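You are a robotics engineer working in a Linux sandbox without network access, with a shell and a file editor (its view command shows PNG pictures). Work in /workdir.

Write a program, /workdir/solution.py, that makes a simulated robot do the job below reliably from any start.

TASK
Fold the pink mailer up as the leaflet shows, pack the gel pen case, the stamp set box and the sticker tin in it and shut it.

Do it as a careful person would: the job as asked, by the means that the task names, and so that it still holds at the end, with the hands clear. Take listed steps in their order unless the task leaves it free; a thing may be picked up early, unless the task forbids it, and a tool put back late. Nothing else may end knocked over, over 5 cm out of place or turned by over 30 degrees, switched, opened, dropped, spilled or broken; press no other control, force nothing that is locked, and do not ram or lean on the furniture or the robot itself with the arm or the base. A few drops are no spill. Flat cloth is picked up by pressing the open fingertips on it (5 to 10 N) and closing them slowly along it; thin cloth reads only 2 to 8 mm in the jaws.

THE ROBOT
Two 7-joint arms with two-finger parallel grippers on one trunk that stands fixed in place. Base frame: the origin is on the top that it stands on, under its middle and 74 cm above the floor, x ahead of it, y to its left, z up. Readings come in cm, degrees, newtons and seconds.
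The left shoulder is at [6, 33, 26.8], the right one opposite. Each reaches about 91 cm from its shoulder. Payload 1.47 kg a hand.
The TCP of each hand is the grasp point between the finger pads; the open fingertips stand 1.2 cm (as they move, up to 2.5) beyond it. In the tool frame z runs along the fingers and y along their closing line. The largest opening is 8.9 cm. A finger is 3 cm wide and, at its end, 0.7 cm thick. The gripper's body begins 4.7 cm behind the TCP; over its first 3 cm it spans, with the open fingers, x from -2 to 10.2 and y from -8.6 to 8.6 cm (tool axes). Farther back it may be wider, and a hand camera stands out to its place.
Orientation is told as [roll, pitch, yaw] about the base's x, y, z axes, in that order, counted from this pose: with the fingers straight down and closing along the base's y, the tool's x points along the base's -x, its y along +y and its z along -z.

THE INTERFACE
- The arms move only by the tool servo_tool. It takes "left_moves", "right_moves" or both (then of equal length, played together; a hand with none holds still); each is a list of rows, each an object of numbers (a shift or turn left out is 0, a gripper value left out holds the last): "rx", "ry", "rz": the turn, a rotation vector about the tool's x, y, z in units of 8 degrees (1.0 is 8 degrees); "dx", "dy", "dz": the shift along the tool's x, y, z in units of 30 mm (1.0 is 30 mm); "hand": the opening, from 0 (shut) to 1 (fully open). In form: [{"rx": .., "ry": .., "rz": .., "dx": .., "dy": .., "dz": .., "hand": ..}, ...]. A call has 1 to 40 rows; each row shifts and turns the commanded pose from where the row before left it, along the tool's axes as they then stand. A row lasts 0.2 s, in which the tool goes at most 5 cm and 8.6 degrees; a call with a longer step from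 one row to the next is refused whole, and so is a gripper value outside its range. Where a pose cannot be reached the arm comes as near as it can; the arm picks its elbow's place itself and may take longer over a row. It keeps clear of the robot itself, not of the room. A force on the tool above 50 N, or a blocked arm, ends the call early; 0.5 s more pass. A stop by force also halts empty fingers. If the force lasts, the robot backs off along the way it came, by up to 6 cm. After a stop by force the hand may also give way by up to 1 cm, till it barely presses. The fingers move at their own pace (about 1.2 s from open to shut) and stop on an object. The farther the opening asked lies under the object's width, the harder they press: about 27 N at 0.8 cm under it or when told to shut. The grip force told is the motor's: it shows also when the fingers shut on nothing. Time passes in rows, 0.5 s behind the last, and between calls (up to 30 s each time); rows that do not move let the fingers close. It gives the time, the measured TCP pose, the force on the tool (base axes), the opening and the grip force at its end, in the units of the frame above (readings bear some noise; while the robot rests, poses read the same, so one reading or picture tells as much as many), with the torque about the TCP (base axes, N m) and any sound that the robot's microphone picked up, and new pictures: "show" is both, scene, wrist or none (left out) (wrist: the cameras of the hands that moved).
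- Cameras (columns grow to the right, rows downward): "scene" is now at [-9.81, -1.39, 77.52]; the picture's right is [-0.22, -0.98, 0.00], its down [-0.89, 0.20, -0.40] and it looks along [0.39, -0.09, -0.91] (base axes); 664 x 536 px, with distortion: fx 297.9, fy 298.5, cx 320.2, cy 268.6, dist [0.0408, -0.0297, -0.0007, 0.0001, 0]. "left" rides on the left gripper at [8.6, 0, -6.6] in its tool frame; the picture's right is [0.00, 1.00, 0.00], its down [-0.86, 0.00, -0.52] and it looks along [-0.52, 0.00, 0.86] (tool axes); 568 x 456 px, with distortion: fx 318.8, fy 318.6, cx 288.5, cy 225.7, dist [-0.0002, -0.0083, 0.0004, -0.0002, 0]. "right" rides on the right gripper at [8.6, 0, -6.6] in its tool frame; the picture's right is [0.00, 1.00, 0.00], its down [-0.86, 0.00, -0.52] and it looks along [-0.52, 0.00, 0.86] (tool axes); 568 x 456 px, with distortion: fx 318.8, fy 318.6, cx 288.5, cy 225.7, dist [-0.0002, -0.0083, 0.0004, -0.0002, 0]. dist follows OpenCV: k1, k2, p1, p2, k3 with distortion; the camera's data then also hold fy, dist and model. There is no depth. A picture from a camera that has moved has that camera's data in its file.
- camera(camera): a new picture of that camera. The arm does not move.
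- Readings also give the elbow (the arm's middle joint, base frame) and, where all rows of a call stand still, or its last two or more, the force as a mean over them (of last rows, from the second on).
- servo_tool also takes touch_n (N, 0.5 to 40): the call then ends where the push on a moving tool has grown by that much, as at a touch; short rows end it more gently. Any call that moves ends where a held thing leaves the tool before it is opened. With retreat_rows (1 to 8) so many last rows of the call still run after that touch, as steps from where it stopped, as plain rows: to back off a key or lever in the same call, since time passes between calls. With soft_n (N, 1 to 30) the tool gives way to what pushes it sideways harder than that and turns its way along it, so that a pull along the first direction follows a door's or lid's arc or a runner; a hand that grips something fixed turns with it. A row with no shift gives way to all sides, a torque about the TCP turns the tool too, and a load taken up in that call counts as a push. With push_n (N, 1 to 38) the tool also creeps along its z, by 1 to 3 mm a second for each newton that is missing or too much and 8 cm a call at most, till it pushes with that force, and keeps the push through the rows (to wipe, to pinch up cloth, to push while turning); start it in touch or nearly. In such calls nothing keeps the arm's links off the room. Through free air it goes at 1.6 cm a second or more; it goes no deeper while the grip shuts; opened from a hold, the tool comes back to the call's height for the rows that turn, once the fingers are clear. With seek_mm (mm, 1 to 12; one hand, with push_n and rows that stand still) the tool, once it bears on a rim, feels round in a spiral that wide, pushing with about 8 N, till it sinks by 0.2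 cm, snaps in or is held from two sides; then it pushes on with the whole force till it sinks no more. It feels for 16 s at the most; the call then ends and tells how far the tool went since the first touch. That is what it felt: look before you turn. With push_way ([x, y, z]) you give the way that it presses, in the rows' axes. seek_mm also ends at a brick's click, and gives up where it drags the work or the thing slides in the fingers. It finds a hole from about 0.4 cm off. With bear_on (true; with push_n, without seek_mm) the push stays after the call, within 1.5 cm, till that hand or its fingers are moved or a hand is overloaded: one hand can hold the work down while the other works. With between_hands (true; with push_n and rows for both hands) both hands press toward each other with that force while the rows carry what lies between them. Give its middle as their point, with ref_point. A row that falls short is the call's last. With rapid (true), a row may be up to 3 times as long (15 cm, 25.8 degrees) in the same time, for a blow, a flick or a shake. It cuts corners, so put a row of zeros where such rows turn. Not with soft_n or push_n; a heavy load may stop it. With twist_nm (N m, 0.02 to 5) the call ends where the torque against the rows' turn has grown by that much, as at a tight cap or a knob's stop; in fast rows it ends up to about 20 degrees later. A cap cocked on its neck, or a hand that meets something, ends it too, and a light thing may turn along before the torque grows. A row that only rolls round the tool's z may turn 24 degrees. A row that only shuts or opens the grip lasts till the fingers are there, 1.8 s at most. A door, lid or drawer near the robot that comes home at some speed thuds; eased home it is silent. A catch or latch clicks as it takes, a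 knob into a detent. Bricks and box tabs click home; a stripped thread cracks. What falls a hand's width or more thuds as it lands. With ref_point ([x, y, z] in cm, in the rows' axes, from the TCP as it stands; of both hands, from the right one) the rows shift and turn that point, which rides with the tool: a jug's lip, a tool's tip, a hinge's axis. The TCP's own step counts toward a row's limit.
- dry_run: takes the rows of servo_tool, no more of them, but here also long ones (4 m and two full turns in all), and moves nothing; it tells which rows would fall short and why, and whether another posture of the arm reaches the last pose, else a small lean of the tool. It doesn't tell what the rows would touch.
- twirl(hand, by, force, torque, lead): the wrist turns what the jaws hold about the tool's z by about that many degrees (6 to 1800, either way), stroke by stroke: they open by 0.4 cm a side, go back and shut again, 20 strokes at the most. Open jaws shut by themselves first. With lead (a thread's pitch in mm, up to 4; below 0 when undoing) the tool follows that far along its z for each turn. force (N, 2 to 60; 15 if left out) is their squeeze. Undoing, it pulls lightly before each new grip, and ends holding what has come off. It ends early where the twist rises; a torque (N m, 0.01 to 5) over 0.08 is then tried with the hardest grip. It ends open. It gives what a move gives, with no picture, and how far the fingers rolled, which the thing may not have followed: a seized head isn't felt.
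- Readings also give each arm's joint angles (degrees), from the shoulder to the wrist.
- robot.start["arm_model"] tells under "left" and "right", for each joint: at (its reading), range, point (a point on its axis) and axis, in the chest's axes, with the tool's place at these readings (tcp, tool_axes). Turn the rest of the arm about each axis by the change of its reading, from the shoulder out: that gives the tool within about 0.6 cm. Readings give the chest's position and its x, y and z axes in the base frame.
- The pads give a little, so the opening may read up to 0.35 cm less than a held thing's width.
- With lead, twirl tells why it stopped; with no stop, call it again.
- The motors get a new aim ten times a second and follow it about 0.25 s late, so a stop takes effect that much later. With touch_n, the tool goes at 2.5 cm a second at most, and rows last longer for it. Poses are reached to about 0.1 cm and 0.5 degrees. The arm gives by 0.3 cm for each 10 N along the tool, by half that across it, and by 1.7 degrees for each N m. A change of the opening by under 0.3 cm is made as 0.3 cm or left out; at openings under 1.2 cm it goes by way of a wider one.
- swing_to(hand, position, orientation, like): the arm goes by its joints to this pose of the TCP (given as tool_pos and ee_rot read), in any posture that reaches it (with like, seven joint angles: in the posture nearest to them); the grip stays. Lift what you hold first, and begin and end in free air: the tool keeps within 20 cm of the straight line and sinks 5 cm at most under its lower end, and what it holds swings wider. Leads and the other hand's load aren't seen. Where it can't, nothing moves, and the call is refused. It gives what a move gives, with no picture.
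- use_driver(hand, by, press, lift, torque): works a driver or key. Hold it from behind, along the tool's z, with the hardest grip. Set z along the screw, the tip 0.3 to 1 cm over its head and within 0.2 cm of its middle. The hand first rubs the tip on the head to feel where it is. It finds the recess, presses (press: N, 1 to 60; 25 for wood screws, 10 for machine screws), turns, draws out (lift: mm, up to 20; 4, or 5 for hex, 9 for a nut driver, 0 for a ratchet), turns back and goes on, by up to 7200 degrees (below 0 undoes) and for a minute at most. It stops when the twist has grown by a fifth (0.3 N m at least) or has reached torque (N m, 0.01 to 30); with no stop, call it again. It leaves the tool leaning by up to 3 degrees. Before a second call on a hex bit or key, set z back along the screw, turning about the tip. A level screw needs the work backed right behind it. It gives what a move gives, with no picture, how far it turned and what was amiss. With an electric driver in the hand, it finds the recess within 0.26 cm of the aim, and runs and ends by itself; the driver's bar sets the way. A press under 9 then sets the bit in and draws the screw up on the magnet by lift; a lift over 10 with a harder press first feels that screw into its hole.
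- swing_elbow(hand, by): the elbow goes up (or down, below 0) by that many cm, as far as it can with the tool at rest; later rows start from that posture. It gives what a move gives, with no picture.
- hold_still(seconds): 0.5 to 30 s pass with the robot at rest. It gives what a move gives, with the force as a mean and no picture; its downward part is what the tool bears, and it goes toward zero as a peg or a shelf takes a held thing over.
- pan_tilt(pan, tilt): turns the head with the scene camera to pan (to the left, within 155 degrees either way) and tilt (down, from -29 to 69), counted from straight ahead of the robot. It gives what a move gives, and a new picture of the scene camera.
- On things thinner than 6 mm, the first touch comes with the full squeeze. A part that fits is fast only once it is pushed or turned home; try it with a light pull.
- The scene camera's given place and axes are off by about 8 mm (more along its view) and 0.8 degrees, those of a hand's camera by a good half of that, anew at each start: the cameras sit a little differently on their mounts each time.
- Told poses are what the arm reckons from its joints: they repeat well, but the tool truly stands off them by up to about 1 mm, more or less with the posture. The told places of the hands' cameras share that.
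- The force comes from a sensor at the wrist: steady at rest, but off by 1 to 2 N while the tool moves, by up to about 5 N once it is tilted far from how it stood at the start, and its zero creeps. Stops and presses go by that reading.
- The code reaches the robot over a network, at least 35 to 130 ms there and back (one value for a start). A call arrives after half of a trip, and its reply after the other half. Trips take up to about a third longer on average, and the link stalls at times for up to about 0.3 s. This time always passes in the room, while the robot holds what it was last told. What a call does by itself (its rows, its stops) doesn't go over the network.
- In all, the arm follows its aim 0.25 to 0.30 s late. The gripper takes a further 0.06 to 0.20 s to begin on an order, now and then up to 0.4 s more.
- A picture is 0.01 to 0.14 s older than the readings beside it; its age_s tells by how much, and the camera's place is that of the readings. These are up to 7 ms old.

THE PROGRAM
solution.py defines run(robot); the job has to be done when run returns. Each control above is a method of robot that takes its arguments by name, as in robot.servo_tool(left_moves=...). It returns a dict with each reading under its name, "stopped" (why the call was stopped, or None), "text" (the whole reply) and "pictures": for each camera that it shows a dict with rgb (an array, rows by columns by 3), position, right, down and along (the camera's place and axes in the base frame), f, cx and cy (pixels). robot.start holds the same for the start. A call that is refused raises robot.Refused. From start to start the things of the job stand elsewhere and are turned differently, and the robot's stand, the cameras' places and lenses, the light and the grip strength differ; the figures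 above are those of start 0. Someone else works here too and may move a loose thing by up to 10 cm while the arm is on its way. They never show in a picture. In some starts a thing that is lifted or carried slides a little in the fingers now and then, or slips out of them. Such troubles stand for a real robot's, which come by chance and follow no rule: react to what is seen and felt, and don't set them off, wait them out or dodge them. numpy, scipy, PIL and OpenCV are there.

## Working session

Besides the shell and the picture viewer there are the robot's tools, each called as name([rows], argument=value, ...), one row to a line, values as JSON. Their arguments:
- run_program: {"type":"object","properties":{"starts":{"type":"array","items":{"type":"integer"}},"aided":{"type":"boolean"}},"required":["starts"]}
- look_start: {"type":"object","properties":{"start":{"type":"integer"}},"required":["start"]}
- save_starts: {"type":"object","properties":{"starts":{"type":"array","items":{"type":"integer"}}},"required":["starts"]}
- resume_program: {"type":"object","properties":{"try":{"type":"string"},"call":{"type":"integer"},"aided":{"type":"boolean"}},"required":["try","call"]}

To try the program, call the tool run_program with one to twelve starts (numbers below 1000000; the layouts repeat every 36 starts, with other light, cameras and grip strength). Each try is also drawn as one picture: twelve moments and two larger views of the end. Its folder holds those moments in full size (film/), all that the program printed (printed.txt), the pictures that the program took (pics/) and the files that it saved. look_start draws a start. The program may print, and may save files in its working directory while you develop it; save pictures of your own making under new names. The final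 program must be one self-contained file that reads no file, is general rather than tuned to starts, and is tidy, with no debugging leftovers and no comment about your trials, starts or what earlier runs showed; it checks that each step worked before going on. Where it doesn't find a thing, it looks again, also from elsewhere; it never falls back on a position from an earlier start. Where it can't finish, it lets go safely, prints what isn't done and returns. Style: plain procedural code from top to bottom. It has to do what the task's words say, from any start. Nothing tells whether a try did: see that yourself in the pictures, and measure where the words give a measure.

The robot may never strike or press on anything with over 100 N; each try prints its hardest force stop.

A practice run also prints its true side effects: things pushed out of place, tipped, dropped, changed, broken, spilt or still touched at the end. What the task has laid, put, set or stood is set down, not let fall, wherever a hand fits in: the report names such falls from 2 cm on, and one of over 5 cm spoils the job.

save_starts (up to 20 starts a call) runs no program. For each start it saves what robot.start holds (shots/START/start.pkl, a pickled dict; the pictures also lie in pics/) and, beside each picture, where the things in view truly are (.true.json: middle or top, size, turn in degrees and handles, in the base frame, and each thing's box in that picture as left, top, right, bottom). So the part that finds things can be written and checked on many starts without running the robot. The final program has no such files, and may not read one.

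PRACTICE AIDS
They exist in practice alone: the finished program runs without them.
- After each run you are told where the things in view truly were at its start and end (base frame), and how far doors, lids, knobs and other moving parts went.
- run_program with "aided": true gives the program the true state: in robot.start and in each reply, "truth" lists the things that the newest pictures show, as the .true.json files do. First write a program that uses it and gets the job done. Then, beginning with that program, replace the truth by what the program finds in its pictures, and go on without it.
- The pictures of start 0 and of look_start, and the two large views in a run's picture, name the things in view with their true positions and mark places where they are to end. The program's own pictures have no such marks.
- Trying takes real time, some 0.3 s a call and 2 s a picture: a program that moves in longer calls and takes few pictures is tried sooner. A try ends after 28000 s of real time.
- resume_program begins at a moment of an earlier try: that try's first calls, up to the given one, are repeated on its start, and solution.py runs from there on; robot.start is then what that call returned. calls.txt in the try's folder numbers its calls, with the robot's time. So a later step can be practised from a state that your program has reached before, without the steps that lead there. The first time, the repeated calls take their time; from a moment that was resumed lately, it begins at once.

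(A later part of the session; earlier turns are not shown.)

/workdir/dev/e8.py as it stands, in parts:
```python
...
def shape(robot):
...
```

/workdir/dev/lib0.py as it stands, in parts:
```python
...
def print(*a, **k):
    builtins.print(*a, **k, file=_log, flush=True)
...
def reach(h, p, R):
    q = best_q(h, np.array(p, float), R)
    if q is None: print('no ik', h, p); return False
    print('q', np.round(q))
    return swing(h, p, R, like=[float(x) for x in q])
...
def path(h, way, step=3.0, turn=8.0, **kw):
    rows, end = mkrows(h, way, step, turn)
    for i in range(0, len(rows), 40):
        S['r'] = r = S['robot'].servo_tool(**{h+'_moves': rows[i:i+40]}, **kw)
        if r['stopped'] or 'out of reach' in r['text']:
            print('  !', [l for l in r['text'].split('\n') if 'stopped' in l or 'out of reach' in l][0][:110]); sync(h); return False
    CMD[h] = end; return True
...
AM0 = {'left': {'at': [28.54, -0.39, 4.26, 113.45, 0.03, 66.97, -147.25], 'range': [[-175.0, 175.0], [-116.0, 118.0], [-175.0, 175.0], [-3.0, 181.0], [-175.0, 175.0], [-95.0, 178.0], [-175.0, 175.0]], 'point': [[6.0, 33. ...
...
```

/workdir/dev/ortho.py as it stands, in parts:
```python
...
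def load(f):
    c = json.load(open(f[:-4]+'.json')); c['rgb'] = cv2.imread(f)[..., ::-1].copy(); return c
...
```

```bash
mkdir -p /workdir/src && cd /workdir/src && cat > a_core.py <<'E'
import numpy as np
import cv2
from scipy.spatial.transform import Rotation

# Lengths are in cm, angles in degrees, forces in newtons. A pose is a 4 x 4 matrix.
HANDS = ('left', 'right')
SIDE = {'left': 1, 'right': -1}
OTHER = {'left': 'right', 'right': 'left'}
X, Y, Z = np.eye(3)
FULL = 8.88
TOOL_DOWN = np.diag([-1.0, 1.0, -1.0])
STATE = {}


class Trouble(Exception):
    """A step has failed and cannot be made good."""


# ---------------------------------------------------------------- geometry

def sin(a):
    return np.sin(np.radians(a))


def cos(a):
    return np.cos(np.radians(a))


def unit(v):
    return np.asarray(v, float) / np.linalg.norm(v)


def turn(axis, angle):
    return Rotation.from_rotvec(np.radians(angle) * np.asarray(axis, float)).as_matrix()


def pose(position, axes=np.eye(3)):
    T = np.eye(4)
    T[:3, :3] = axes
    T[:3, 3] = position
    return T


def shift(x=0.0, y=0.0, z=0.0):
    return pose([x, y, z])


def about(point, axis, angle):
    """The turn about an axis through a point."""
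    R = turn(axis, angle)
    return pose(np.asarray(point, float) - R @ point, R)


def flat_pose(x, y, yaw, z=0.0):
    return pose([x, y, z], turn(Z, yaw))


def yaw_of(T):
    return np.degrees(np.arctan2(T[1, 0], T[0, 0]))


def apply(T, points):
    return np.asarray(points, float) @ T[:3, :3].T + T[:3, 3]


def inverse(T):
    return pose(-T[:3, :3].T @ T[:3, 3], T[:3, :3].T)


def tool_axes(wrist_side, camera_side):
    """Tool axes with the wrist and the camera towards the given sides of the fingertips."""
    z = -unit(wrist_side)
    x = unit(camera_side - z * np.dot(camera_side, z))
    return np.column_stack([x, np.cross(z, x), z])


def tip_length(width):
    """How far the fingertips stand beyond the TCP at this opening."""
    return np.sqrt(5.5 ** 2 - (width / 2 - 0.9) ** 2) - 3.0


def fingers_at(point, axes, width=0.0, spot=(0.0, 0.0)):
    """The waypoint (pose, opening) that puts a spot (tool x, y) of the fingertips' plane on a point."""
    return pose(np.asarray(point, float) - axes @ [spot[0], spot[1], tip_length(width)], axes), width


def placed(T, waypoints):
    return [(T @ P, width) for P, width in waypoints]


# ---------------------------------------------------------------- moving

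def measured(hand):
    reply = STATE['reply']
    axes = Rotation.from_euler('xyz', reply[hand + '_ee_rot'], degrees=True).as_matrix() @ TOOL_DOWN
    return pose(reply[hand + '_tool_pos'], axes)


def force(hand):
    return np.array(STATE['reply'][hand + '_wrist_force'], float)


def opening(hand):
    return STATE['reply'][hand + '_gripper_width']


def joints(hand):
    return np.array(STATE['reply'][hand + '_joint angles'], float)


def aim(hand):
    """The waypoint that the hand was last told."""
    return STATE['aim'][hand]


def take_measured_aim(hand):
    STATE['aim'][hand] = measured(hand), STATE['aim'][hand][1]


def split_into_rows(ways, step, swivel):
    """Waypoints for every row, per hand, from the hands' aims along their ways."""
    last = {hand: aim(hand) for hand in ways}
    rows = {hand: [] for hand in ways}
    for targets in zip(*ways.values()):
        legs = {}
        for hand, (T, width) in zip(ways, targets):
            start = last[hand][0]
            legs[hand] = T[:3, 3] - start[:3, 3], Rotation.from_matrix(start[:3, :3].T @ T[:3, :3]).as_rotvec(), width
        count = int(max(max(1, np.ceil(np.linalg.norm(d) / step - 1e-6), np.ceil(np.degrees(np.linalg.norm(r)) / swivel - 1e-6))
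                        for d, r, _ in legs.values()))
        for hand, (d, r, width) in legs.items():
            start, start_width = last[hand]
            for k in np.arange(1, count + 1) / count:
                axes = start[:3, :3] @ Rotation.from_rotvec(k * r).as_matrix()
                rows[hand].append((pose(start[:3, 3] + k * d, axes), start_width + k * (width - start_width)))
            last[hand] = rows[hand][-1]
    return rows


def row_between(a, b):
    step = inverse(a[0]) @ b[0]
    values = np.r_[step[:3, 3] / 3.0, Rotation.from_matrix(step[:3, :3]).as_rotvec(degrees=True) / 8.0]
    row = dict(zip(('dx', 'dy', 'dz', 'rx', 'ry', 'rz'), map(float, values)))
    if abs(a[1] - b[1]) > 1e-6:
        row['hand'] = float(np.clip(b[1] / FULL, 0, 1))
    return row


def move_hands(ways, step=3.0, swivel=8.0, **options):
    """Takes one or both hands along their waypoints. Tells whether they got to the end."""
    rows = split_into_rows(ways, step, swivel)
    for first in range(0, len(next(iter(rows.values()))), 40):
        moves = {}
        for hand in rows:
            part = [aim(hand)] + rows[hand][first:first + 40]
            moves[hand + '_moves'] = [row_between(a, b) for a, b in zip(part, part[1:])]
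            STATE['aim'][hand] = part[-1]
        reply = STATE['reply'] = STATE['robot'].servo_tool(**moves, **options)
        if reply['stopped']:
            note('stopped:', reply['stopped'])
            for hand in HANDS:
                take_measured_aim(hand)
            return False
        short = [hand for hand in rows if 'out of reach' in reply['text'] or pose_gap(measured(hand), aim(hand)[0]) > 2.5]
        for hand in short:
            note('short:', hand, round(pose_gap(measured(hand), aim(hand)[0]), 1), joints(hand), reply['text'][:200])
            take_measured_aim(hand)
        if short:
            return False
    return True


def pose_gap(A, B):
    """The distance between two poses, a degree counting as 0.2 cm."""
    step = inverse(A) @ B
    return np.linalg.norm(step[:3, 3]) + 0.2 * np.degrees(Rotation.from_matrix(step[:3, :3]).magnitude())


def move(hand, way, step=3.0, swivel=8.0, **options):
    return move_hands({hand: way}, step, swivel, **options)


def nudge(hand, offset, step=3.0, **options):
    T, width = aim(hand)
    return move(hand, [(pose(offset) @ T, width)], step, **options)


def grip(hand, width):
    """Opens or shuts the fingers and gives the opening that they reach."""
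    STATE['aim'][hand] = aim(hand)[0], width
    STATE['reply'] = STATE['robot'].servo_tool(**{hand + '_moves': [{'hand': float(width / FULL)}, {'dx': 0.0}]})
    return opening(hand)


def wait(seconds):
    STATE['reply'] = STATE['robot'].hold_still(seconds=float(seconds))


def press_down(hand, push):
    """Lowers a hand that hovers just over something until it bears on it with this force."""
    zero = force(hand)[2]
    nudge(hand, -0.7 * Z, 0.35)
    for _ in range(6):
        missing = push - (force(hand)[2] - zero)
        if missing < 0.15 * push:
            return True
        nudge(hand, -np.clip(missing / 30, 0.1, 0.6) * Z, 0.3)
    return False


E
cat > b_arm.py <<'E'
# ---------------------------------------------------------------- the arms' reach

def load_arms(start):
    chest = pose(start['chest position'], np.array(start['chest axes']).T)
    STATE['arms'] = {}
    for hand in HANDS:
        model = start['arm_model'][hand]
        axes = np.array([unit(a) for a in model['axis']]) @ chest[:3, :3].T
        cross = np.array([np.cross(np.eye(3), a) for a in axes])
        tool = chest @ pose(model['tcp'], Rotation.from_matrix(np.array(model['tool_axes']).T).as_matrix())
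        STATE['arms'][hand] = dict(at=np.array(model['at']), range=np.array(model['range']), axes=axes, cross=cross,
                                   cross2=cross @ cross, points=apply(chest, model['point']), tool=tool)


def forward(hand, angles):
    """The tool's pose and the joints' points and axes at these joint angles."""
    arm = STATE['arms'][hand]
    change = np.radians(angles - arm['at'])[:, None, None]
    turns = np.eye(3) + np.sin(change) * arm['cross'] + (1 - np.cos(change)) * arm['cross2']
    R, p, points, axes = np.eye(3), np.zeros(3), np.empty((7, 3)), np.empty((7, 3))
    for i in range(7):
        points[i], axes[i] = R @ arm['points'][i] + p, R @ arm['axes'][i]
        R = R @ turns[i]
        p = points[i] - R @ arm['points'][i]
    return pose(p, R) @ arm['tool'], points, axes


def solve_joints(hand, T, angles, rounds=40, settle=0):
    """Joint angles near the given ones that reach a pose, or None. The first `settle` rounds also ease the posture."""
    low, high = (STATE['arms'][hand]['range'] + [4, -4]).T
    for k in range(rounds):
        now, points, axes = forward(hand, angles)
        error = np.r_[T[:3, 3] - now[:3, 3], 25 * cv2.Rodrigues(T[:3, :3] @ now[:3, :3].T)[0].ravel()]
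        size = np.linalg.norm(error)
        if size < 0.1 and k >= settle:
            return angles
        J = np.vstack([np.cross(axes, now[:3, 3] - points).T, 25 * axes.T])
        J_inv = J.T @ np.linalg.inv(J @ J.T + 2.0 * np.eye(6))
        change = J_inv @ error * min(1, 12 / (size + 1e-9))
        if k < settle:
            ease = -0.3 * ((2 * angles - low - high) / (high - low)) ** 5 - np.radians(angles) * [0, 0, 0.1, 0, 0.03, 0, 0]
            change += ease - J_inv @ (J @ ease)
        angles = np.clip(angles + np.degrees(change), low, high)
    return None


def posture_for(hand, T):
    """Easy joint angles for a pose, or None."""
    arm = STATE['arms'][hand]
    wrist = apply(T, [0, 0, -25]) - arm['points'][0]
    bearing = np.degrees(np.arctan2(wrist[1], wrist[0])) * np.sign(arm['axes'][0][2])
    found = []
    for twist, bend in ((0, 70), (70, 70), (-70, 70), (0, -20)):
        for roll in (-100, 100):
            angles = solve_joints(hand, T, np.array([bearing, 10, 0, 90, twist, bend, roll], float), 60, 35)
            if angles is not None:
                low, high = arm['range'].T
                strain = np.sum(((2 * angles - low - high) / (high - low)) ** 6) + np.radians(angles) ** 2 @ [0, 0, 0.3, 0, 0.05, 0, 0]
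                found.append((strain, tuple(angles)))
    return np.array(min(found)[1]) if found else None


def swing(hand, waypoint):
    """Goes by the joints to a waypoint in free air, in an easy posture."""
    T, width = waypoint
    angles = posture_for(hand, T)
    if angles is None:
        note('no posture', hand, T[:3, 3])
        return False
    orientation = Rotation.from_matrix(T[:3, :3] @ TOOL_DOWN).as_euler('xyz', degrees=True)
    try:
        STATE['reply'] = STATE['robot'].swing_to(hand=hand, position=T[:3, 3].tolist(), orientation=orientation.tolist(), like=angles.tolist())
    except STATE['robot'].Refused as why:
        note('swing refused', hand, why)
        return False
    if STATE['reply']['stopped'] or pose_gap(measured(hand), T) > 1.0:
        note('swing stopped', STATE['reply']['stopped'])
        take_measured_aim(hand)
        return False
    STATE['aim'][hand] = T, aim(hand)[1]
    return True


E
cat > c_blank.py <<'E'
# ---------------------------------------------------------------- the mailer
# Its frame lies on the table under the middle of its floor: x to the front wall, y to the left.

CARD = 0.3
HALF_DEPTH, HALF_WIDTH, WALL = 5.75, 9.58, 6.65
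EAR_HINGE, WING_HINGE, LID_HINGE, TUCK_HINGE = 9.25, 8.42, -12.49, -23.65


def both_halves(half):
    return half + [(x, -y) for x, y in half[::-1]]


def list_panels():
    """Per panel, as the blank lies flat: its parent, a point of its crease, the way it extends and its outline."""
    panels = {
        'floor': (None, None, None, both_halves([(5.75, 9.58), (-5.75, 9.58)])),
        'front': ('floor', (5.75, 0), (1, 0), both_halves([(12.4, 9.25), (5.75, 9.25)])),
        'back': ('floor', (-5.75, 0), (-1, 0), both_halves([(-5.75, 9.25), (LID_HINGE, 9.25)])),
        'lid': ('back', (LID_HINGE, 0), (-1, 0), both_halves([(LID_HINGE, 8.42), (TUCK_HINGE, 8.42)])),
        'tuck': ('lid', (TUCK_HINGE, 0), (-1, 0), both_halves([(TUCK_HINGE, 8.0), (-27.7, 8.0), (-29.1, 7.4), (-29.7, 6.0)]))}
    ear = [(6.0, 9.25), (12.1, 9.25), (12.1, 11.7), (10.7, 14.6), (6.0, 14.6)]
    for hand, s in SIDE.items():
        for name, parent, crease, outline in (
                ('front ear', 'front', EAR_HINGE, ear),
                ('back ear', 'back', EAR_HINGE, [(-x, y) for x, y in ear]),
                ('outer', 'floor', 9.58, [(5.9, 9.58), (5.9, 16.28), (-5.9, 16.28), (-5.9, 9.58)]),
                ('top', hand + ' outer', 16.28, [(5.9, 16.28), (5.9, 16.97), (-5.9, 16.97), (-5.9, 16.28)]),
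                ('inner', hand + ' top', 16.97, [(5.5, 16.97), (5.25, 23.5), (-5.25, 23.5), (-5.5, 16.97)]),
                ('wing', 'lid', WING_HINGE, [(-12.7, 8.42), (-13.3, 10.3), (-15.0, 12.5), (-17.6, 14.25), (-21.2, 14.25), (-23.0, 8.42)])):
            panels[hand + ' ' + name] = parent, (0, s * crease), (0, s), [(x, s * y) for x, y in outline]
    return panels


PANELS = list_panels()


def panel_poses(folds):
    """Where each panel has gone from the flat blank, given the creases' angles."""
    poses = {}
    for name, (parent, crease, way, _) in PANELS.items():
        if parent is None:
            poses[name] = np.eye(4)
        elif folds.get(name):
            poses[name] = poses[parent] @ about([*crease, CARD / 2], np.cross([*way, 0], Z), folds[name])
        else:
            poses[name] = poses[parent]
    return poses


E
cat > ../dev/geo.py <<'E'
# design-time collision checks and drawings
import sys; sys.path.insert(0,'/workdir/dev')
import numpy as np, cv2, pickle
def note(*a): print(*a)
for f in ['a_core','b_arm','c_blank']: exec(open(f'/workdir/src/{f}.py').read())
def boxpts(lo,hi,d=0.5):
    g=[np.linspace(a,b,max(2,int(abs(b-a)/d)+1)) for a,b in zip(lo,hi)]
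    P=np.stack(np.meshgrid(*g,indexing='ij'),-1); m=np.ones(P.shape[:3],bool); m[1:-1,1:-1,1:-1]=False
    return P[m]
def rod(a,b,hx,r):
    out=[]
    for t in np.linspace(0,1,10):
        c=np.array(a)*(1-t)+np.array(b)*t
        for an in range(0,360,45):
            for x in (-hx,0,hx): out.append([x,c[0]+r*cos(an),c[1]+r*sin(an)])
    return np.array(out)
def hand_parts(w):
    t=tip_length(w); parts={}
    for s in (1,-1):
        m=np.array([1,s,1]); k='+' if s>0 else '-'
        parts['tip'+k]=boxpts([-1.5,w/2,t-1],[1.5,w/2+.65,t],.3)*m
        parts['fin'+k]=np.vstack([boxpts([-1.5,w/2,t-4.5],[1.5,w/2+.65,t-1]),boxpts([-.8,w/2,t-4.5],[.8,w/2+1.4,t-1])])*m
        o=(w/2+2.6,t-6.1); b=(3.5,-9.1); mid=((o[0]+b[0])/2+1.4*(o[1]-b[1])/5.5,(o[1]+b[1])/2-1.4*(o[0]-b[0])/5.5)
        parts['kn'+k]=np.vstack([rod((w/2+1.1,t-4.6),o,1.2,.7),rod(o,mid,1.0,.75),rod(mid,b,1,.75),rod((w/2+1.1,t-4.6),(2,-7.6),1.5,.6)])*m
    parts['palm']=np.vstack([boxpts([-2,-2.5,-7.7],[2,2.5,-4.7]),boxpts([-3.75,-4.6,-15],[3.75,4.6,-7.7],.8)])
    parts['box']=boxpts([-6,-2,-12.6],[-3.75,2,-8.6],.8)
    parts['cam']=np.vstack([boxpts([7,-2.3,-9],[10.7,2.3,-4.7]),boxpts([3,-2,-12],[9,2,-8],.8)])
    parts['wrist']=boxpts([-4.3,-4.3,-28],[4.3,4.3,-15],1)
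    return parts
def poly_dist(P,poly):
    poly=np.array(poly,float); a=poly; b=np.roll(poly,-1,0); e=b-a
    d=P[:,None,:2]-a; t=np.clip((d*e).sum(-1)/(e*e).sum(-1),0,1); dist=np.linalg.norm(d-t[...,None]*e,axis=-1).min(1)
    cr=e[:,0]*d[...,1]-e[:,1]*d[...,0]; ins=(cr>=0).all(1)|(cr<=0).all(1)
    dz=np.abs(P[:,2]-.15)-.15
    return np.where(ins,dz,np.hypot(dist,np.maximum(dz,0)))
def clearance(wp,folds,B=np.eye(4),lim=1.0,other=None):
    out={}; pp=panel_poses(folds)
    for k,P in hand_parts(wp[1]).items():
        W=apply(wp[0],P)
        if W[:,2].min()<lim: out[k,'table']=W[:,2].min()
        for n,T in pp.items():
            d=poly_dist(apply(inverse(B@T),W),PANELS[n][3]).min()
            if d<lim: out[k,n]=d
        if other is not None:
            from scipy.spatial import cKDTree
            O=cKDTree(np.vstack([apply(other[0],Q) for Q in hand_parts(other[1]).values()])); d=O.query(W)[0].min()
            if d<lim+2: out[k,'hand']=d
    return ' '.join(f'{a}/{b}={d:.1f}' for (a,b),d in out.items())
def draw(wps,folds,B=np.eye(4),az=30,el=30,s=9,size=(420,380),c=(0,3,8)):
    im=np.full((size[1],size[0],3),235,np.uint8); e=np.array([cos(az)*cos(el),sin(az)*cos(el),sin(el)]); r=np.array([-sin(az),cos(az),0]); u=np.cross(e,r)
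    pr=lambda P:np.stack([size[0]/2+s*(P-c)@r,size[1]/2-s*(P-c)@u],-1)
    items=[]
    for n,T in panel_poses(folds).items():
        P=apply(B@T,[(x,y,.15) for x,y in PANELS[n][3]]); cv2.polylines(im,[pr(P).astype(np.int32)],True,(80,60,200),1,cv2.LINE_AA)
    for wp,col in zip(wps,[(0,0,0),(160,90,0)]):
        for k,P in hand_parts(wp[1]).items():
            cv2.polylines(im,[cv2.convexHull(pr(apply(wp[0],P)).astype(np.int32))],True,col,1,cv2.LINE_AA)
    return im
E
cd ../dev; python3 - <<'E'
from geo import *
import pickle
s=pickle.load(open('../shots/1/start.pkl','rb')); print([k for k in s]); print(s['chest position'],s['chest axes'])
load_arms(s); print(forward('left',np.array(s['left_joint angles']))[0].round(2), s['left_tool_pos'])
hold=fingers_at([5.75,-4,3.6],tool_axes(Z-0.25*Y,-Y),0.3)
def peg(end,th,R,r,z):
    # end: +1 front ear, -1 back ear
    d=np.array([-end*sin(th),cos(th),0]); n=np.array([-end*cos(th),-sin(th),0])
    c=np.array([end*5.75,9.25,z])+r*d-0.15*n
    sp=max([(x,y) for x in(-1.35,1.35) for y in (-.6,.6)],key=lambda q:(R@[q[0],q[1],0])@n)
    return fingers_at(c,R,0,sp)
for name,end,R,z in [('back',-1,tool_axes(Z+0.9*Y+0.5*X,Z-Y),2.2),('back',-1,tool_axes(Z+1.2*Y+0.6*X,Z),2.2),('front',1,tool_axes(Z+0.9*Y-0.2*X,Z-Y),3)]:
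    print(name)
    for th in [-15,0,30,60,90,120,145,165]:
        f={'front':90,'back':83,'left back ear':90}; f[f'left {name} ear']=max(th,0)
        print(th,clearance(peg(end,th,R,3.8,z),f,other=hold,lim=0.8))
E
```

```text
['stopped', 'text', 'time', 'left_tool_pos', 'left_ee_rot', 'left_wrist_force', 'left_ft_torque', 'left_gripper_width', 'left_gripper_force', 'left_joint angles', 'left_elbow', 'right_tool_pos', 'right_ee_rot', 'right_wrist_force', 'right_ft_torque', 'right_gripper_width', 'right_gripper_force', 'right_joint angles', 'right_elbow', 'chest position', 'chest axes', 'head pan, tilt', 'pictures', 'arm_model']
[0.01, -0.0, 26.8] [[1.0, -0.0002, 0.0], [0.0002, 1.0, 0.0], [0.0, 0.0, 1.0]]
[[-1.   -0.   -0.   42.61]
 [-0.    1.   -0.   18.18]
 [ 0.   -0.   -1.   23.32]
 [ 0.    0.    0.    1.  ]] [42.57, 18.13, 23.34]
back
-15 tip+/left back ear=0.6 fin+/left back ear=-0.1 tip-/left back ear=0.1 fin-/left back ear=-0.1 cam/lid=0.8 cam/left wing=-0.0
0 tip+/left back ear=-0.1 fin+/left back ear=-0.1 tip-/left back ear=-0.1 fin-/left back ear=-0.1
30 tip+/table=0.4 tip+/left back ear=0.2 tip+/left outer=0.1 fin+/left back ear=0.2 tip-/table=0.3 tip-/left back ear=-0.1 tip-/left outer=-0.0 fin-/left back ear=-0.1 fin-/left outer=0.7
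60 tip+/table=0.4 tip+/left back ear=0.2 tip+/left outer=0.1 fin+/left back ear=0.5 tip-/table=0.3 tip-/left back ear=-0.1 tip-/left outer=-0.0 fin-/left back ear=0.1 fin-/left outer=0.7
90 tip+/table=0.4 tip+/left back ear=0.0 tip+/left outer=0.1 fin+/left back ear=0.7 tip-/table=0.3 tip-/left back ear=-0.1 tip-/left outer=-0.0 fin-/left back ear=0.5 fin-/left outer=0.7
120 tip+/table=0.1 tip+/floor=-0.1 tip+/left back ear=0.0 tip+/left outer=-0.0 fin+/floor=0.7 fin+/left back ear=0.8 fin+/left outer=0.5 tip-/table=-0.0 tip-/floor=-0.1 tip-/left back ear=0.2 tip-/left outer=0.0 fin-/table=0.7 fin-/floor=0.5 fin-/left outer=0.4 kn-/left front ear=-0.1 palm/left front ear=0.8
145 tip+/table=0.1 tip+/floor=-0.1 tip+/left back ear=0.1 fin+/floor=0.5 fin+/left back ear=0.6 tip-/table=-0.0 tip-/floor=-0.1 tip-/left back ear=0.5 fin-/table=0.7 fin-/floor=0.4 kn-/left front ear=0.5 palm/left front ear=0.6
165 tip+/table=0.1 tip+/floor=-0.1 tip+/left back ear=0.2 fin+/floor=0.5 fin+/back=0.8 fin+/left back ear=0.2 tip-/table=-0.0 tip-/floor=-0.1 tip-/left back ear=0.7 fin-/table=0.7 fin-/floor=0.4
back
-15 tip+/left back ear=0.8 fin+/left back ear=0.2 tip-/left back ear=0.2 fin-/left back ear=-0.1 cam/left wing=-0.1
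0 tip+/left back ear=-0.1 fin+/left back ear=-0.1 tip-/left back ear=-0.1 fin-/left back ear=-0.1 cam/left wing=-0.1
30 tip+/table=-0.1 tip+/left back ear=0.4 tip+/left outer=-0.1 fin+/table=0.5 fin+/left back ear=0.4 fin+/left outer=0.2 fin+/left top=0.7 tip-/table=-0.1 tip-/left back ear=-0.1 tip-/left outer=-0.1 fin-/table=0.5 fin-/left back ear=-0.1 fin-/left outer=0.2 cam/left wing=0.8
60 tip+/table=-0.1 tip+/left back ear=0.3 tip+/left outer=-0.1 fin+/table=0.5 fin+/left back ear=0.7 fin+/left outer=0.2 tip-/table=-0.1 tip-/left back ear=-0.1 tip-/left outer=-0.1 fin-/table=0.5 fin-/left back ear=0.0 fin-/left outer=0.2
90 tip+/table=-0.1 tip+/left back ear=0.2 tip+/left outer=-0.1 fin+/table=0.5 fin+/left outer=0.2 tip-/table=-0.1 tip-/left back ear=-0.1 tip-/left outer=-0.1 fin-/table=0.5 fin-/left back ear=0.6 fin-/left outer=0.2 kn-/left front ear=0.1
120 tip+/table=-0.1 tip+/floor=-0.1 tip+/left back ear=0.0 tip+/left outer=0.1 fin+/table=0.5 fin+/floor=0.2 fin+/left outer=0.2 tip-/table=-0.1 tip-/floor=-0.1 tip-/left back ear=0.1 tip-/left outer=0.2 fin-/table=0.5 fin-/floor=0.2 fin-/left outer=0.2 kn-/left front ear=-0.1 palm/left front ear=0.4
145 tip+/table=-0.1 tip+/floor=-0.1 tip+/left back ear=0.1 fin+/table=0.5 fin+/floor=0.2 tip-/table=-0.1 tip-/floor=-0.1 tip-/left back ear=0.4 fin-/table=0.5 fin-/floor=0.2 kn-/left front ear=0.1 palm/left front ear=-0.1
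165 tip+/table=-0.1 tip+/floor=-0.1 tip+/left back ear=0.2 fin+/table=0.5 fin+/floor=0.2 fin+/left back ear=0.4 tip-/table=-0.1 tip-/floor=-0.1 tip-/left back ear=0.6 fin-/table=0.5 fin-/floor=0.2 palm/left front ear=-0.0
front
-15 tip+/left front ear=0.8 fin+/left front ear=-0.1
0 tip+/left front ear=-0.1 fin+/left front ear=-0.1 tip-/left front ear=0.4 fin-/left front ear=0.2
30 tip+/left front ear=-0.1 tip+/left outer=0.8 fin+/left front ear=0.0 tip-/left front ear=0.5 fin-/left front ear=0.7
60 tip+/left front ear=-0.1 tip+/left outer=0.8 fin+/left front ear=0.4 tip-/left front ear=0.3 fin-/left front ear=0.8
90 tip+/left front ear=-0.1 tip+/left outer=0.8 fin+/left front ear=0.5 tip-/left front ear=-0.0 fin-/left front ear=0.6
120 tip+/floor=0.7 tip+/left front ear=0.1 tip+/left outer=0.7 fin+/left front ear=0.8 tip-/floor=0.7 tip-/left front ear=-0.1 tip-/left outer=0.7 fin-/left front ear=0.5
145 tip+/floor=0.7 tip+/left front ear=0.4 tip-/floor=0.7 tip-/left front ear=-0.1 fin-/left front ear=0.1
165 tip+/floor=0.7 tip+/left front ear=0.5 tip-/floor=0.7 tip-/left front ear=-0.1 fin-/front=0.3 fin-/left front ear=-0.1 kn-/front=-0.1 kn-/left front ear=0.1
```

```bash
cd /workdir/dev; cat > g1.py <<'E'
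from geo import *
hold=fingers_at([5.75,-4,3.6],tool_axes(Z-0.25*Y,-Y),0.3)
def peg(end,th,R,r,z):
    d=np.array([-end*sin(th),cos(th),0]); n=np.array([-end*cos(th),-sin(th),0])
    c=np.array([end*5.75,9.25,z])+r*d-0.15*n
    sp=max([(x,y) for x in(-1.35,1.35) for y in (-.6,.6)],key=lambda q:(R@[q[0],q[1],0])@n)
    wp=fingers_at(c,R,0,sp); low=min((R@[x,y,0])[2] for x in(-1.35,1.35) for y in (-.6,.6))
    T=wp[0].copy(); T[2,3]=z-low-R[2,2]*tip_length(0); return T,0
for name,end,R,z in [('back',-1,tool_axes(Z+0.45*Y+0.45*X,Y),1.8),('front',1,tool_axes(Z+0.45*Y-0.25*X,Y),2.5)]:
    print(name)
    for th in [-25,0,30,60,90,120,145,165]:
        f={'front':90,'back':83,'left back ear':90}; f[f'left {name} ear']=max(th,0)
        print(th,clearance(peg(end,th,R,4.0,z),f,other=hold,lim=0.8))
print('roll')
def roll(v,z,lean,w):
    R=tool_axes(Z*cos(lean)+Y*sin(lean),X); return fingers_at([0.5,v,z],R,w,(0,w/2*-np.sign(R[1,1])))
for b,v,z,l in [(0,10.4,12,40),(30,8,11.3,40),(60,5.85,9.55,40),(90,5.1,7.5,28),(120,4.85,4.75,20),(135,4.5,2.9,10)]:
    f={'front':90,'back':85,'left back ear':90,'left front ear':90,'left outer':90,'left top':b/2,'left inner':b/2}
    print(b,clearance(roll(v,z,l,5.5),f,other=hold,lim=0.8))
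E
python3 g1.py
```

```text
back
-25 tip+/left back ear=0.4 fin+/left back ear=-0.1 kn+/left back ear=0.2 fin-/left back ear=-0.1 kn-/left back ear=0.3 kn-/left wing=0.0 palm/left wing=-0.1
0 tip+/left back ear=-0.1 fin+/left back ear=-0.1 tip-/left back ear=-0.1 fin-/left back ear=-0.1
30 tip+/left back ear=-0.1 fin+/left back ear=-0.1 tip-/left back ear=-0.1 fin-/left back ear=-0.1
60 tip+/left back ear=-0.1 fin+/left back ear=-0.1 tip-/left back ear=-0.0 fin-/left back ear=0.1
90 tip+/left back ear=-0.1 fin+/left back ear=0.2 tip-/left back ear=-0.1 fin-/left back ear=0.2
120 tip+/left back ear=0.3 kn+/left front ear=0.6 tip-/left back ear=0.0 fin-/left back ear=0.6
145 tip+/left back ear=0.7 tip-/left back ear=0.2 fin-/left back ear=0.5
165 tip-/back=0.8 tip-/left back ear=0.3 fin-/back=0.8 fin-/left back ear=0.3
front
-25 fin-/left front ear=0.0 kn-/left front ear=0.5
0 tip+/left front ear=0.3 fin+/left front ear=0.2 tip-/left front ear=-0.1 fin-/left front ear=-0.1
30 tip+/left front ear=0.4 fin+/left front ear=0.4 tip-/left front ear=-0.1 fin-/left front ear=-0.1
60 tip+/left front ear=0.2 fin+/left front ear=0.4 tip-/left front ear=-0.1 fin-/left front ear=0.1
90 tip+/left front ear=-0.1 fin+/left front ear=0.3 tip-/left front ear=-0.1 fin-/left front ear=0.3
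120 tip+/left front ear=-0.1 fin+/left front ear=0.3 tip-/left front ear=0.2 fin-/left front ear=0.6 fin-/left back ear=0.7
145 tip+/left front ear=-0.1 fin+/left front ear=0.0 tip-/left front ear=0.4
165 tip+/front=0.7 tip+/left front ear=-0.1 fin+/front=0.3 fin+/left front ear=-0.1 kn+/front=0.6 kn+/left front ear=0.8 tip-/left front ear=0.5
roll
0 tip+/left inner=0.2 fin+/left inner=0.2
30 tip+/left inner=0.3
60 tip+/left inner=-0.0 tip-/left front ear=0.7 tip-/left back ear=0.8 tip-/left outer=0.3
90 tip+/left inner=0.0 tip-/left front ear=0.6 tip-/left back ear=0.6 tip-/left outer=0.2 fin-/left outer=0.7
120 tip+/left inner=-0.1 fin+/left inner=0.4 tip-/left front ear=0.6 tip-/left back ear=0.6 tip-/left outer=0.3 fin-/left outer=0.6
135 tip+/left inner=0.0 fin+/left inner=0.6 tip-/left front ear=0.5 tip-/left back ear=0.5 tip-/left outer=0.2 fin-/left front ear=0.7 fin-/left back ear=0.7 fin-/left outer=0.4
```

```bash
cd /workdir/dev; cat > dev.py <<'E'
import builtins
_log = open('log.txt', 'w')
def note(*a):
    builtins.print(*a, file=_log, flush=True)
def begin(robot):
    STATE['robot'] = robot; STATE['reply'] = robot.start
    load_arms(robot.start if 'arm_model' in robot.start else {'arm_model': AM0, 'chest position': [0, 0, 26.8], 'chest axes': np.eye(3)})
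    STATE['aim'] = {h: (measured(h), 0.0 if opening(h) < 1.5 else opening(h)) for h in HANDS}
TRUE = {}
def truth():
    for t in STATE['reply'].get('truth', []): TRUE[t['name']] = t
    return TRUE
def true_box(near=None):
    T = truth(); m = T['pink mailer']; a = (m['yaw']-90+90) % 180-90
    return flat_pose(m['centre'][0], m['centre'][1], a)
def true_folds():
    out = {}
    for t in STATE['reply'].get('truth', []):
        if 'now' in t:
            n = t['name'][12:].replace('left', '#').replace('right', 'left').replace('#', 'right')
            for a, b in (('front wall', 'front'), ('back wall', 'back'), ('tuck flap', 'tuck'), ('outer wall', 'outer'), ('inner wall', 'inner'), ('wall top', 'top'), ('lid wing', 'wing')): n = n.replace(a, b)
            out[n] = t['now']
    return out
def peek(c='scene'): STATE['reply'] = STATE['robot'].camera(camera=c)
CALLS = [0]
def st(tag, B, *names):
    r = STATE['reply']; s = f'{tag} t{r["time"]:.0f}'
    for h in HANDS:
        p = apply(inverse(B)@measured(h), [0, 0, tip_length(opening(h))]); f = B[:3, :3].T@force(h)
        s += f' {h[0].upper()}({p[0]:.1f} {p[1]:.1f} {p[2]:.2f} w{opening(h):.1f} F {f[0]:.0f} {f[1]:.0f} {f[2]:.0f})'
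    f = true_folds(); s += ' '+' '.join(f'{"".join(w[0] for w in k.split()) if " " in k else k}={v:.0f}' for k, v in f.items() if (abs(v) > 1.5 and not names) or any(n in k for n in names))
    m = next((t for t in r.get('truth', []) if t['name'] == 'pink mailer'), None)
    if m: c = apply(inverse(B), m['centre']); s += f' box({c[0]:.1f} {c[1]:.1f} {c[2]:.1f} y{(m["yaw"]-90-yaw_of(B)+90)%180-90:.0f} t{m["tilt"]})'
    note(s, *[l for l in r['text'].split('\n') if 'sound' in l or 'hear' in l or 'click' in l])
E
grep '^AM0' lib0.py >> dev.py
cat > mk.py <<'E'
# mk.py files... : joins src and experiment files into solution.py, with a table that tells the saved starts apart (experiments only)
import sys, glob, pickle, os, numpy as np
cache = pickle.load(open('keys.pkl', 'rb')) if os.path.exists('keys.pkl') else {}
src = ''.join(open(f).read() for f in sorted(glob.glob('../src/*.py'))+['dev.py']+sys.argv[1:])
if 'which(' in src: src += '''
KEYS = %r
def which(robot):
    im = robot.start['pictures']['scene']['rgb']; k = np.r_[im[:268].mean((0, 1)), im[268:].mean((0, 1))]
    return min(KEYS, key=lambda n: np.abs(k-KEYS[n]).sum())
''' % cache
open('../solution.py', 'w').write(src); compile(src, 'solution.py', 'exec')
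E
cat > f1.py <<'E'
def pad_at(u, v, z, tilt, width=FULL, lean=0.0):
    axes = turn(Y, tilt) @ tool_axes(Z - lean * Y, -Y)
    return fingers_at([u, v, z], axes, width, (0, width / 2 * np.sign(axes[0, 1])))
def wall_grip(s, v=4.0, lean=0.27, z=3.0):
    T, _ = fingers_at([HALF_DEPTH, s * v, z], tool_axes(Z + s * lean * Y, s * Y), CARD)
    return T
def held_pose(G, front=90.0, pitch=0.0):
    return about([-HALF_DEPTH, 0, CARD / 2], -Y, pitch) @ about([HALF_DEPTH, 0, CARD / 2], -Y, front - 90) @ G
def stage_a(B):
    h = 'right'; v = -4.0
    axes = tool_axes(Z + 0.6 * Y, Y)
    swing('left', placed(B, [fingers_at([-1, 4.5, 6], axes)])[0])
    swing(h, placed(B, [pad_at(13.4, v, 7, 3)])[0])
    move_hands({'left': placed(B, [fingers_at([-1, 4.5, 0.6], axes, 0, (1.4, 0))]), h: placed(B, [pad_at(13.0, v, 0.6, 3)])}, step=1.0)
    grip('left', 0)
    press_down('left', 27); peek(); B = true_box(); st('held', B)
    move(h, placed(B, [pad_at(12.8, v, -0.08, 3)]), 0.25); st('down', B)
    move(h, placed(B, [pad_at(11.5, v, -0.08, 3)]), 0.25); st('pushed', B)
    move(h, placed(B, [pad_at(5.75 + 6.65 * cos(a) - 1.1, v, 6.65 * sin(a) - 0.3, 3) for a in (10, 20, 30, 40)])); st('lifted', B)
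    move(h, placed(B, [pad_at(13.5, v, 4, 3), pad_at(13.5, v, 2, 15), pad_at(13, v, 0.25, 15)])); st('back', B)
    way = []
    for a in [8, 16, 24, 32, 42, 52, 64, 76, 88]:
        e = np.array([5.75 + 0.15 * sin(a), 0.15 - 0.15 * cos(a)]) + 6.65 * np.array([cos(a), sin(a)])
        tilt = np.interp(a, [64, 88], [15, 0]); k = np.interp(a, [32, 50], [0.5, 0.1]); lag = np.interp(a, [8, 42, 88], [0.7, 0.9, 3.6])
        way.append(pad_at(e[0] - k - lag * sin(tilt) / cos(tilt), v, max(0.25, e[1] - lag), tilt, lean=np.interp(a, [52, 88], [0, 0.27])))
    move(h, placed(B, way[:4])); st('32', B); move(h, placed(B, way[4:])); st('88', B)
    G = wall_grip(-1)
    move(h, placed(B, [pad_at(6.0, v, 3.0, 0, 1.5, 0.27)]), 0.5); move(h, [(B @ G, 0.0)], 0.5); grip(h, 0); st('pinched', B)
    nudge('left', 2 * Z, 1.0); st('free', B)
    return B, G
def stage_b(B, G, top=138, hold=10):
    h = 'right'
    axes = tool_axes(Z + 0.6 * Y - 0.6 * X, Y)
    move('left', placed(B, [fingers_at([-10.5, 5, 3], axes), fingers_at([-10.5, 5, 0.6], axes, 0, (1.4, -0.3))]))
    press_down('left', 15); peek(); st('held', B)
    at = lambda a, dz=0: (B @ shift(z=-dz) @ held_pose(G, 90 - a + 5 * min(1, a / 45), a), 0.0)
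    move(h, [at(a, np.interp(a, [60, 90], [0, 0.15])) for a in np.linspace(0, 105, 12)[1:]]); peek(); st('105', B)
    move('left', placed(B, [fingers_at([-11, 5.5, 2], axes), fingers_at([-14, 17, 20], tool_axes(Z + 0.3 * Y, Y)), fingers_at([-5, 24, 24], tool_axes(Z, Y))])); st('left', B)
    move(h, [at(a, 0.15) for a in (113, 121)]); st('121', B)
    move(h, [at(a, 0.15) for a in (126, 130)]); st('130', B)
    move(h, [at(a, 0.1) for a in (134, top)]); peek(); st('top', B)
    wait(hold); st('waited', B)
    move(h, [at(a) for a in np.linspace(top, 0, 15)[1:]]); peek(); st('down', B)
def run(robot):
    begin(robot); B = true_box()
    B, G = stage_a(B)
    B = flat_pose(40, -19, -10)
    move('left', [(shift(z=3) @ aim('left')[0], 0)])
    move('right', [(B @ G, 0.0)], 2.0, 5.0); peek(); st('station', B)
    stage_b(B, G)
E
python3 mk.py f1.py
```

```text
(no output)
```

run_program(starts=[37], aided=true)

```text
start 37: the program crashed; ended at 18 s after 9 calls; force stops 0; side effects: order box is still touched; picture: runs/022_start37/film.png
truly, at the start (base frame, cm): pink mailer middle [34.3, -18.9, 0.2], turned 84.0 degrees; gel pen case middle [21.3, 22.8, 1.4], turned 74.0 degrees; pink mailer inside top [33.9, -18.8, 0.3], turned 84.0 degrees; stamp set box middle [29.5, 20.4, 1.5], turned 74.0 degrees; sticker tin middle [37.6, 18.1, 1.4], turned 74.0 degrees; order board middle [29.5, 20.4, 0.3], turned 74.0 degrees; pink mailer right inner wall middle [36.6, 1.2, 0.2], turned to 0.0 degrees (shut 90.0, open 0.0); pink mailer right outer wall middle [35.8, -6.0, 0.2], turned to -0.0 degrees (shut 90.0, open 0.0); pink mailer right front ear middle [44.5, -8.2, 0.2], turned to -0.0 degrees (shut 90.0, open 0.0); pink mailer right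 wall top middle [36.2, -2.4, 0.2], turned to 0.0 degrees (shut 90.0, open 0.0); pink mailer front wall middle [43.3, -19.9, 0.2], turned to 0.0 degrees (shut 90.0, open 0.0); pink mailer right back ear middle [26.7, -6.2, 0.2], turned to 0.0 degrees (shut 90.0, open 0.0); pink mailer back wall middle [25.2, -17.9, 0.2], turned to -0.0 degrees (shut 90.0, open 0.0); pink mailer right lid wing middle [17.6, -6.0, 0.2], turned to 0.0 degrees (shut 90.0, open 0.0); pink mailer left front ear middle [41.9, -31.6, 0.2], turned to -0.0 degrees (shut 90.0, open 0.0); pink mailer left outer wall middle [32.8, -31.8, 0.2], turned to -0.0 degrees (shut 90.0, open 0.0)
truly, at the end (base frame, cm): pink mailer middle [34.4, -19.0, 0.2], turned 84.0 degrees; gel pen case middle [21.3, 22.8, 1.4], turned 74.0 degrees; pink mailer inside top [34.0, -19.0, 0.3], turned 84.0 degrees; stamp set box middle [29.5, 20.4, 1.5], turned 74.0 degrees; sticker tin middle [37.6, 18.1, 1.4], turned 74.0 degrees; pink mailer front wall middle [43.4, -20.0, 0.2], turned to 0.0 degrees (shut 90.0, open 0.0); pink mailer left front ear middle [42.0, -31.7, 0.2], turned to -0.0 degrees (shut 90.0, open 0.0); pink mailer right outer wall middle [35.8, -6.1, 0.2], turned to 0.0 degrees (shut 90.0, open 0.0); pink mailer back wall middle [25.3, -18.0, 0.2], turned to 0.0 degrees (shut 90.0, open 0.0); pink mailer right back ear middle [26.8, -6.3, 0.2], turned to 0.0 degrees (shut 90.0, open 0.0); pink mailer right wall top middle [36.3, -2.5, 0.2], turned to -0.0 degrees (shut 90.0, open 0.0); pink mailer left outer wall middle [32.9, -31.9, 0.2], turned to 0.0 degrees (shut 90.0, open 0.0); pink mailer right front ear middle [44.6, -8.3, 0.2], turned to 0.0 degrees (shut 90.0, open 0.0); pink mailer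 left wall top middle [32.5, -35.5, 0.2], turned to -0.0 degrees (shut 90.0, open 0.0); pink mailer right inner wall middle [36.7, 1.1, 0.2], turned to -0.0 degrees (shut 90.0, open 0.0); pink mailer lid middle [16.5, -17.0, 0.2], turned to -0.0 degrees (shut 90.0, open 0.0)
truly, parts that move: pink mailer right inner wall turns from 90 (shut) to 0 (open) degrees: 0 at the start, 0 to 0 on the way, -0 at the end; pink mailer right outer wall turns from 90 (shut) to 0 (open) degrees: -0 at the start, -0 to -0 on the way, 0 at the end; pink mailer right front ear turns from 90 (shut) to 0 (open) degrees: -0 at the start, -0 to -0 on the way, 0 at the end; pink mailer right wall top turns from 90 (shut) to 0 (open) degrees: 0 at the start, 0 to 0 on the way, -0 at the end; pink mailer front wall turns from 90 (shut) to 0 (open) degrees: 0 at the start, 0 to 0 on the way, 0 at the end; pink mailer right back ear turns from 90 (shut) to 0 (open) degrees: 0 at the start, 0 to 0 on the way, 0 at the end; pink mailer back wall turns from 90 (shut) to 0 (open) degrees: -0 at the start, -0 to -0 on the way, 0 at the end; pink mailer right lid wing turns from 90 (shut) to 0 (open) degrees: 0 at the start, 0 to 0 on the way, 0 at the end
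Traceback (most recent call last):
  File "solution.py", line 423, in run
    B, G = stage_a(B)
           ~~~~~~~^^^
  File "solution.py", line 393, in stage_a
    press_down('left', 27); peek(); B = true_box(); st('held', B)
                                                    ~~^^^^^^^^^^^
  File "solution.py", line 369, in st
    r = STATE['reply']; s = f'{tag} t{r["time"]:.0f}'
                                      ~^^^^^^^^
KeyError: 'time'
```

```bash
cd /workdir; d=$(ls -d runs/* | tail -1); echo $d; cat $d/log.txt; tail -3 $d/calls.txt
```

```text
runs/022_start37
7 16.9 s servo_tool
8 17.7 s servo_tool
9 17.7 s camera
```

```bash
cd /workdir/dev; sed -i "s/^def peek.*/def peek(c='scene'): STATE['reply'] = dict(STATE['reply'], truth=STATE['robot'].camera(camera=c).get('truth', []))/" dev.py; python3 mk.py f1.py
```

```text
(no output)
```

run_program(starts=[37], aided=true)

```text
start 37: the program ran to its end; ended at 62 s after 35 calls; force stops 0; side effects: order box front is still touched; picture: runs/023_start37/film.png
truly, at the start (base frame, cm): pink mailer middle [34.3, -18.9, 0.2], turned 84.0 degrees; gel pen case middle [21.3, 22.8, 1.4], turned 74.0 degrees; pink mailer inside top [33.9, -18.8, 0.3], turned 84.0 degrees; stamp set box middle [29.5, 20.4, 1.5], turned 74.0 degrees; sticker tin middle [37.6, 18.1, 1.4], turned 74.0 degrees; order board middle [29.5, 20.4, 0.3], turned 74.0 degrees; pink mailer right inner wall middle [36.6, 1.2, 0.2], turned to 0.0 degrees (shut 90.0, open 0.0); pink mailer right outer wall middle [35.8, -6.0, 0.2], turned to -0.0 degrees (shut 90.0, open 0.0); pink mailer right front ear middle [44.5, -8.2, 0.2], turned to -0.0 degrees (shut 90.0, open 0.0); pink mailer right wall top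 middle [36.2, -2.4, 0.2], turned to 0.0 degrees (shut 90.0, open 0.0); pink mailer front wall middle [43.3, -19.9, 0.2], turned to 0.0 degrees (shut 90.0, open 0.0); pink mailer right back ear middle [26.7, -6.2, 0.2], turned to 0.0 degrees (shut 90.0, open 0.0); pink mailer back wall middle [25.2, -17.9, 0.2], turned to -0.0 degrees (shut 90.0, open 0.0); pink mailer right lid wing middle [17.6, -6.0, 0.2], turned to 0.0 degrees (shut 90.0, open 0.0); pink mailer left front ear middle [41.9, -31.6, 0.2], turned to -0.0 degrees (shut 90.0, open 0.0); pink mailer left outer wall middle [32.8, -31.8, 0.2], turned to -0.0 degrees (shut 90.0, open 0.0)
truly, at the end (base frame, cm): pink mailer middle [39.9, -19.3, 0.2], turned 80.0 degrees; gel pen case middle [21.3, 22.8, 1.4], turned 74.0 degrees; pink mailer inside top [39.5, -19.3, 0.3], turned 80.0 degrees; stamp set box middle [29.5, 20.4, 1.5], turned 74.0 degrees; sticker tin middle [37.6, 18.1, 1.4], turned 74.0 degrees; pink mailer front wall middle [45.5, -20.3, 3.5], turned to 89.4 degrees (shut 90.0, open 0.0); pink mailer left front ear middle [43.5, -32.0, 3.4], turned to -0.0 degrees (shut 90.0, open 0.0); pink mailer left outer wall middle [37.6, -32.1, 0.2], turned to 0.5 degrees (shut 90.0, open 0.0); pink mailer back wall middle [32.8, -18.1, 3.2], turned to 65.5 degrees (shut 90.0, open 0.0); pink mailer left wall top middle [36.9, -35.7, 0.2], turned to 0.0 degrees (shut 90.0, open 0.0); pink mailer left back ear middle [30.8, -29.7, 3.1], turned to 0.1 degrees (shut 90.0, open 0.0); pink mailer right front ear middle [47.7, -8.7, 3.4], turned to -1.3 degrees (shut 90.0, open 0.0); pink mailer left inner wall middle [36.3, -39.3, 0.3], turned to -0.0 degrees (shut 90.0, open 0.0); pink mailer lid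 middle [29.2, -17.4, 11.4], turned to 0.1 degrees (shut 90.0, open 0.0); pink mailer left lid wing middle [27.3, -28.2, 11.4], turned to 0.1 degrees (shut 90.0, open 0.0); pink mailer right outer wall middle [42.1, -6.6, 0.2], turned to 0.0 degrees (shut 90.0, open 0.0)
truly, parts that move: pink mailer right inner wall turns from 90 (shut) to 0 (open) degrees: 0 at the start, 0 to 0 on the way, -0 at the end; pink mailer right outer wall turns from 90 (shut) to 0 (open) degrees: -0 at the start, -0.1 to 1.1 on the way, 0 at the end; pink mailer right front ear turns from 90 (shut) to 0 (open) degrees: -0 at the start, -1.3 to -0 on the way, -1.3 at the end; pink mailer right wall top turns from 90 (shut) to 0 (open) degrees: 0 at the start, 0 to 0 on the way, 0 at the end; pink mailer front wall turns from 90 (shut) to 0 (open) degrees: 0 at the start, -41.2 to 89.8 on the way, 89.4 at the end; pink mailer right back ear turns from 90 (shut) to 0 (open) degrees: 0 at the start, 0 to 0.4 on the way, 0.4 at the end; pink mailer back wall turns from 90 (shut) to 0 (open) degrees: -0 at the start, -0 to 136.3 on the way, 65.5 at the end; pink mailer right lid wing turns from 90 (shut) to 0 (open) degrees: 0 at the start, 0 to 0.1 on the way, 0.1 at the end
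```

```bash
cd /workdir; d=$(ls -d runs/* | tail -1); echo $d; cat $d/log.txt; tail -3 $d/calls.txt
```

```text
runs/023_start37
held t17 L(-1.0 3.3 1.01 w0.0 F -7 7 25) R(8.4 -4.0 0.85 w8.9 F -0 -0 0)  box(-0.0 0.0 0.2 y0 t0)
down t18 L(-1.0 3.3 1.01 w0.0 F -7 7 24) R(8.4 -4.0 0.25 w8.9 F -0 -0 2)  box(-0.0 0.0 0.2 y0 t0)
pushed t20 L(-1.0 3.2 1.02 w0.0 F -6 6 24) R(7.7 -4.1 0.37 w8.9 F 12 -3 -0) front=2 box(-0.1 -0.1 0.2 y-1 t0)
lifted t21 L(-1.1 3.2 1.01 w0.0 F -6 6 24) R(5.9 -4.2 4.54 w8.9 F 9 -5 3) front=40 box(-0.3 -0.1 0.2 y-2 t0)
back t23 L(-1.1 3.2 1.01 w0.0 F -6 5 24) R(8.7 -4.0 1.38 w8.9 F 0 -1 0) front=15 box(-0.3 -0.1 0.2 y-2 t0)
32 t24 L(-1.1 3.2 1.01 w0.0 F -6 5 24) R(6.5 -4.0 3.80 w8.9 F 3 1 -2) front=32 box(-0.3 -0.1 0.2 y-2 t0)
88 t26 L(-1.1 3.1 1.01 w0.0 F -6 5 23) R(1.7 -4.0 3.29 w8.9 F 4 1 1) front=84 box(-0.3 -0.1 0.2 y-2 t0)
pinched t30 L(-1.0 3.1 1.04 w0.0 F -4 3 22) R(5.5 -4.0 2.98 w0.3 F -1 2 2) front=89 box(-0.2 -0.2 0.2 y-1 t0)
free t32 L(-1.1 3.4 1.70 w0.0 F -0 0 0) R(5.7 -4.0 3.02 w0.3 F 1 1 1) front=90 box(-0.1 -0.3 0.2 y0 t0)
station t34 L(-6.9 2.4 4.73 w0.0 F -0 -0 0) R(5.8 -4.1 3.07 w0.3 F 1 -0 2) front=89 box(-0.0 -0.3 0.2 y0 t0)
held t37 L(-10.5 3.8 0.96 w0.0 F -3 2 13) R(5.8 -4.1 2.99 w0.3 F 2 -1 1) front=90 box(-0.0 -0.4 0.2 y0 t0)
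105 t40 L(-10.5 3.7 0.97 w0.0 F -3 2 13) R(-8.9 -4.1 14.15 w0.3 F 2 -4 5) front=-8 back=104 box(-7.2 -0.5 5.8 y0 t104)
left t45 L(-5.0 24.0 23.91 w0.0 F 0 -0 0) R(-9.0 -4.1 14.14 w0.3 F 2 1 4) front=-8 back=104 box(-7.3 -0.4 5.8 y0 t104)
121 t46 L(-5.0 24.0 23.94 w0.0 F 0 0 0) R(-11.9 -4.0 12.99 w0.3 F 0 -0 6) front=-24 back=119 box(-8.8 -0.3 5.2 y0 t119)
130 t47 L(-5.0 24.0 23.95 w0.0 F 0 0 0) R(-13.4 -4.0 11.95 w0.3 F -2 0 8) front=-34 back=128 box(-9.5 -0.4 4.7 y0 t129)
top t48 L(-5.0 24.0 23.95 w0.0 F 0 0 0) R(-14.5 -4.1 10.87 w0.3 F -0 -1 8) front=-41 back=136 box(-10.1 -0.5 4.1 y0 t137)
waited t59 L(-5.0 24.0 23.95 w0.0 F -0 0 0) R(-14.5 -4.1 10.88 w0.3 F 0 -1 7) front=-41 back=136 box(-10.1 -0.5 4.1 y0 t137)
down t62 L(-5.0 24.0 23.95 w0.0 F 0 0 -0) R(5.7 -4.1 2.98 w0.3 F 1 0 2) front=89 back=66 box(-0.1 -0.3 0.2 y0 t0)
33 58.7 s hold_still
34 62.1 s servo_tool
35 62.1 s camera
```

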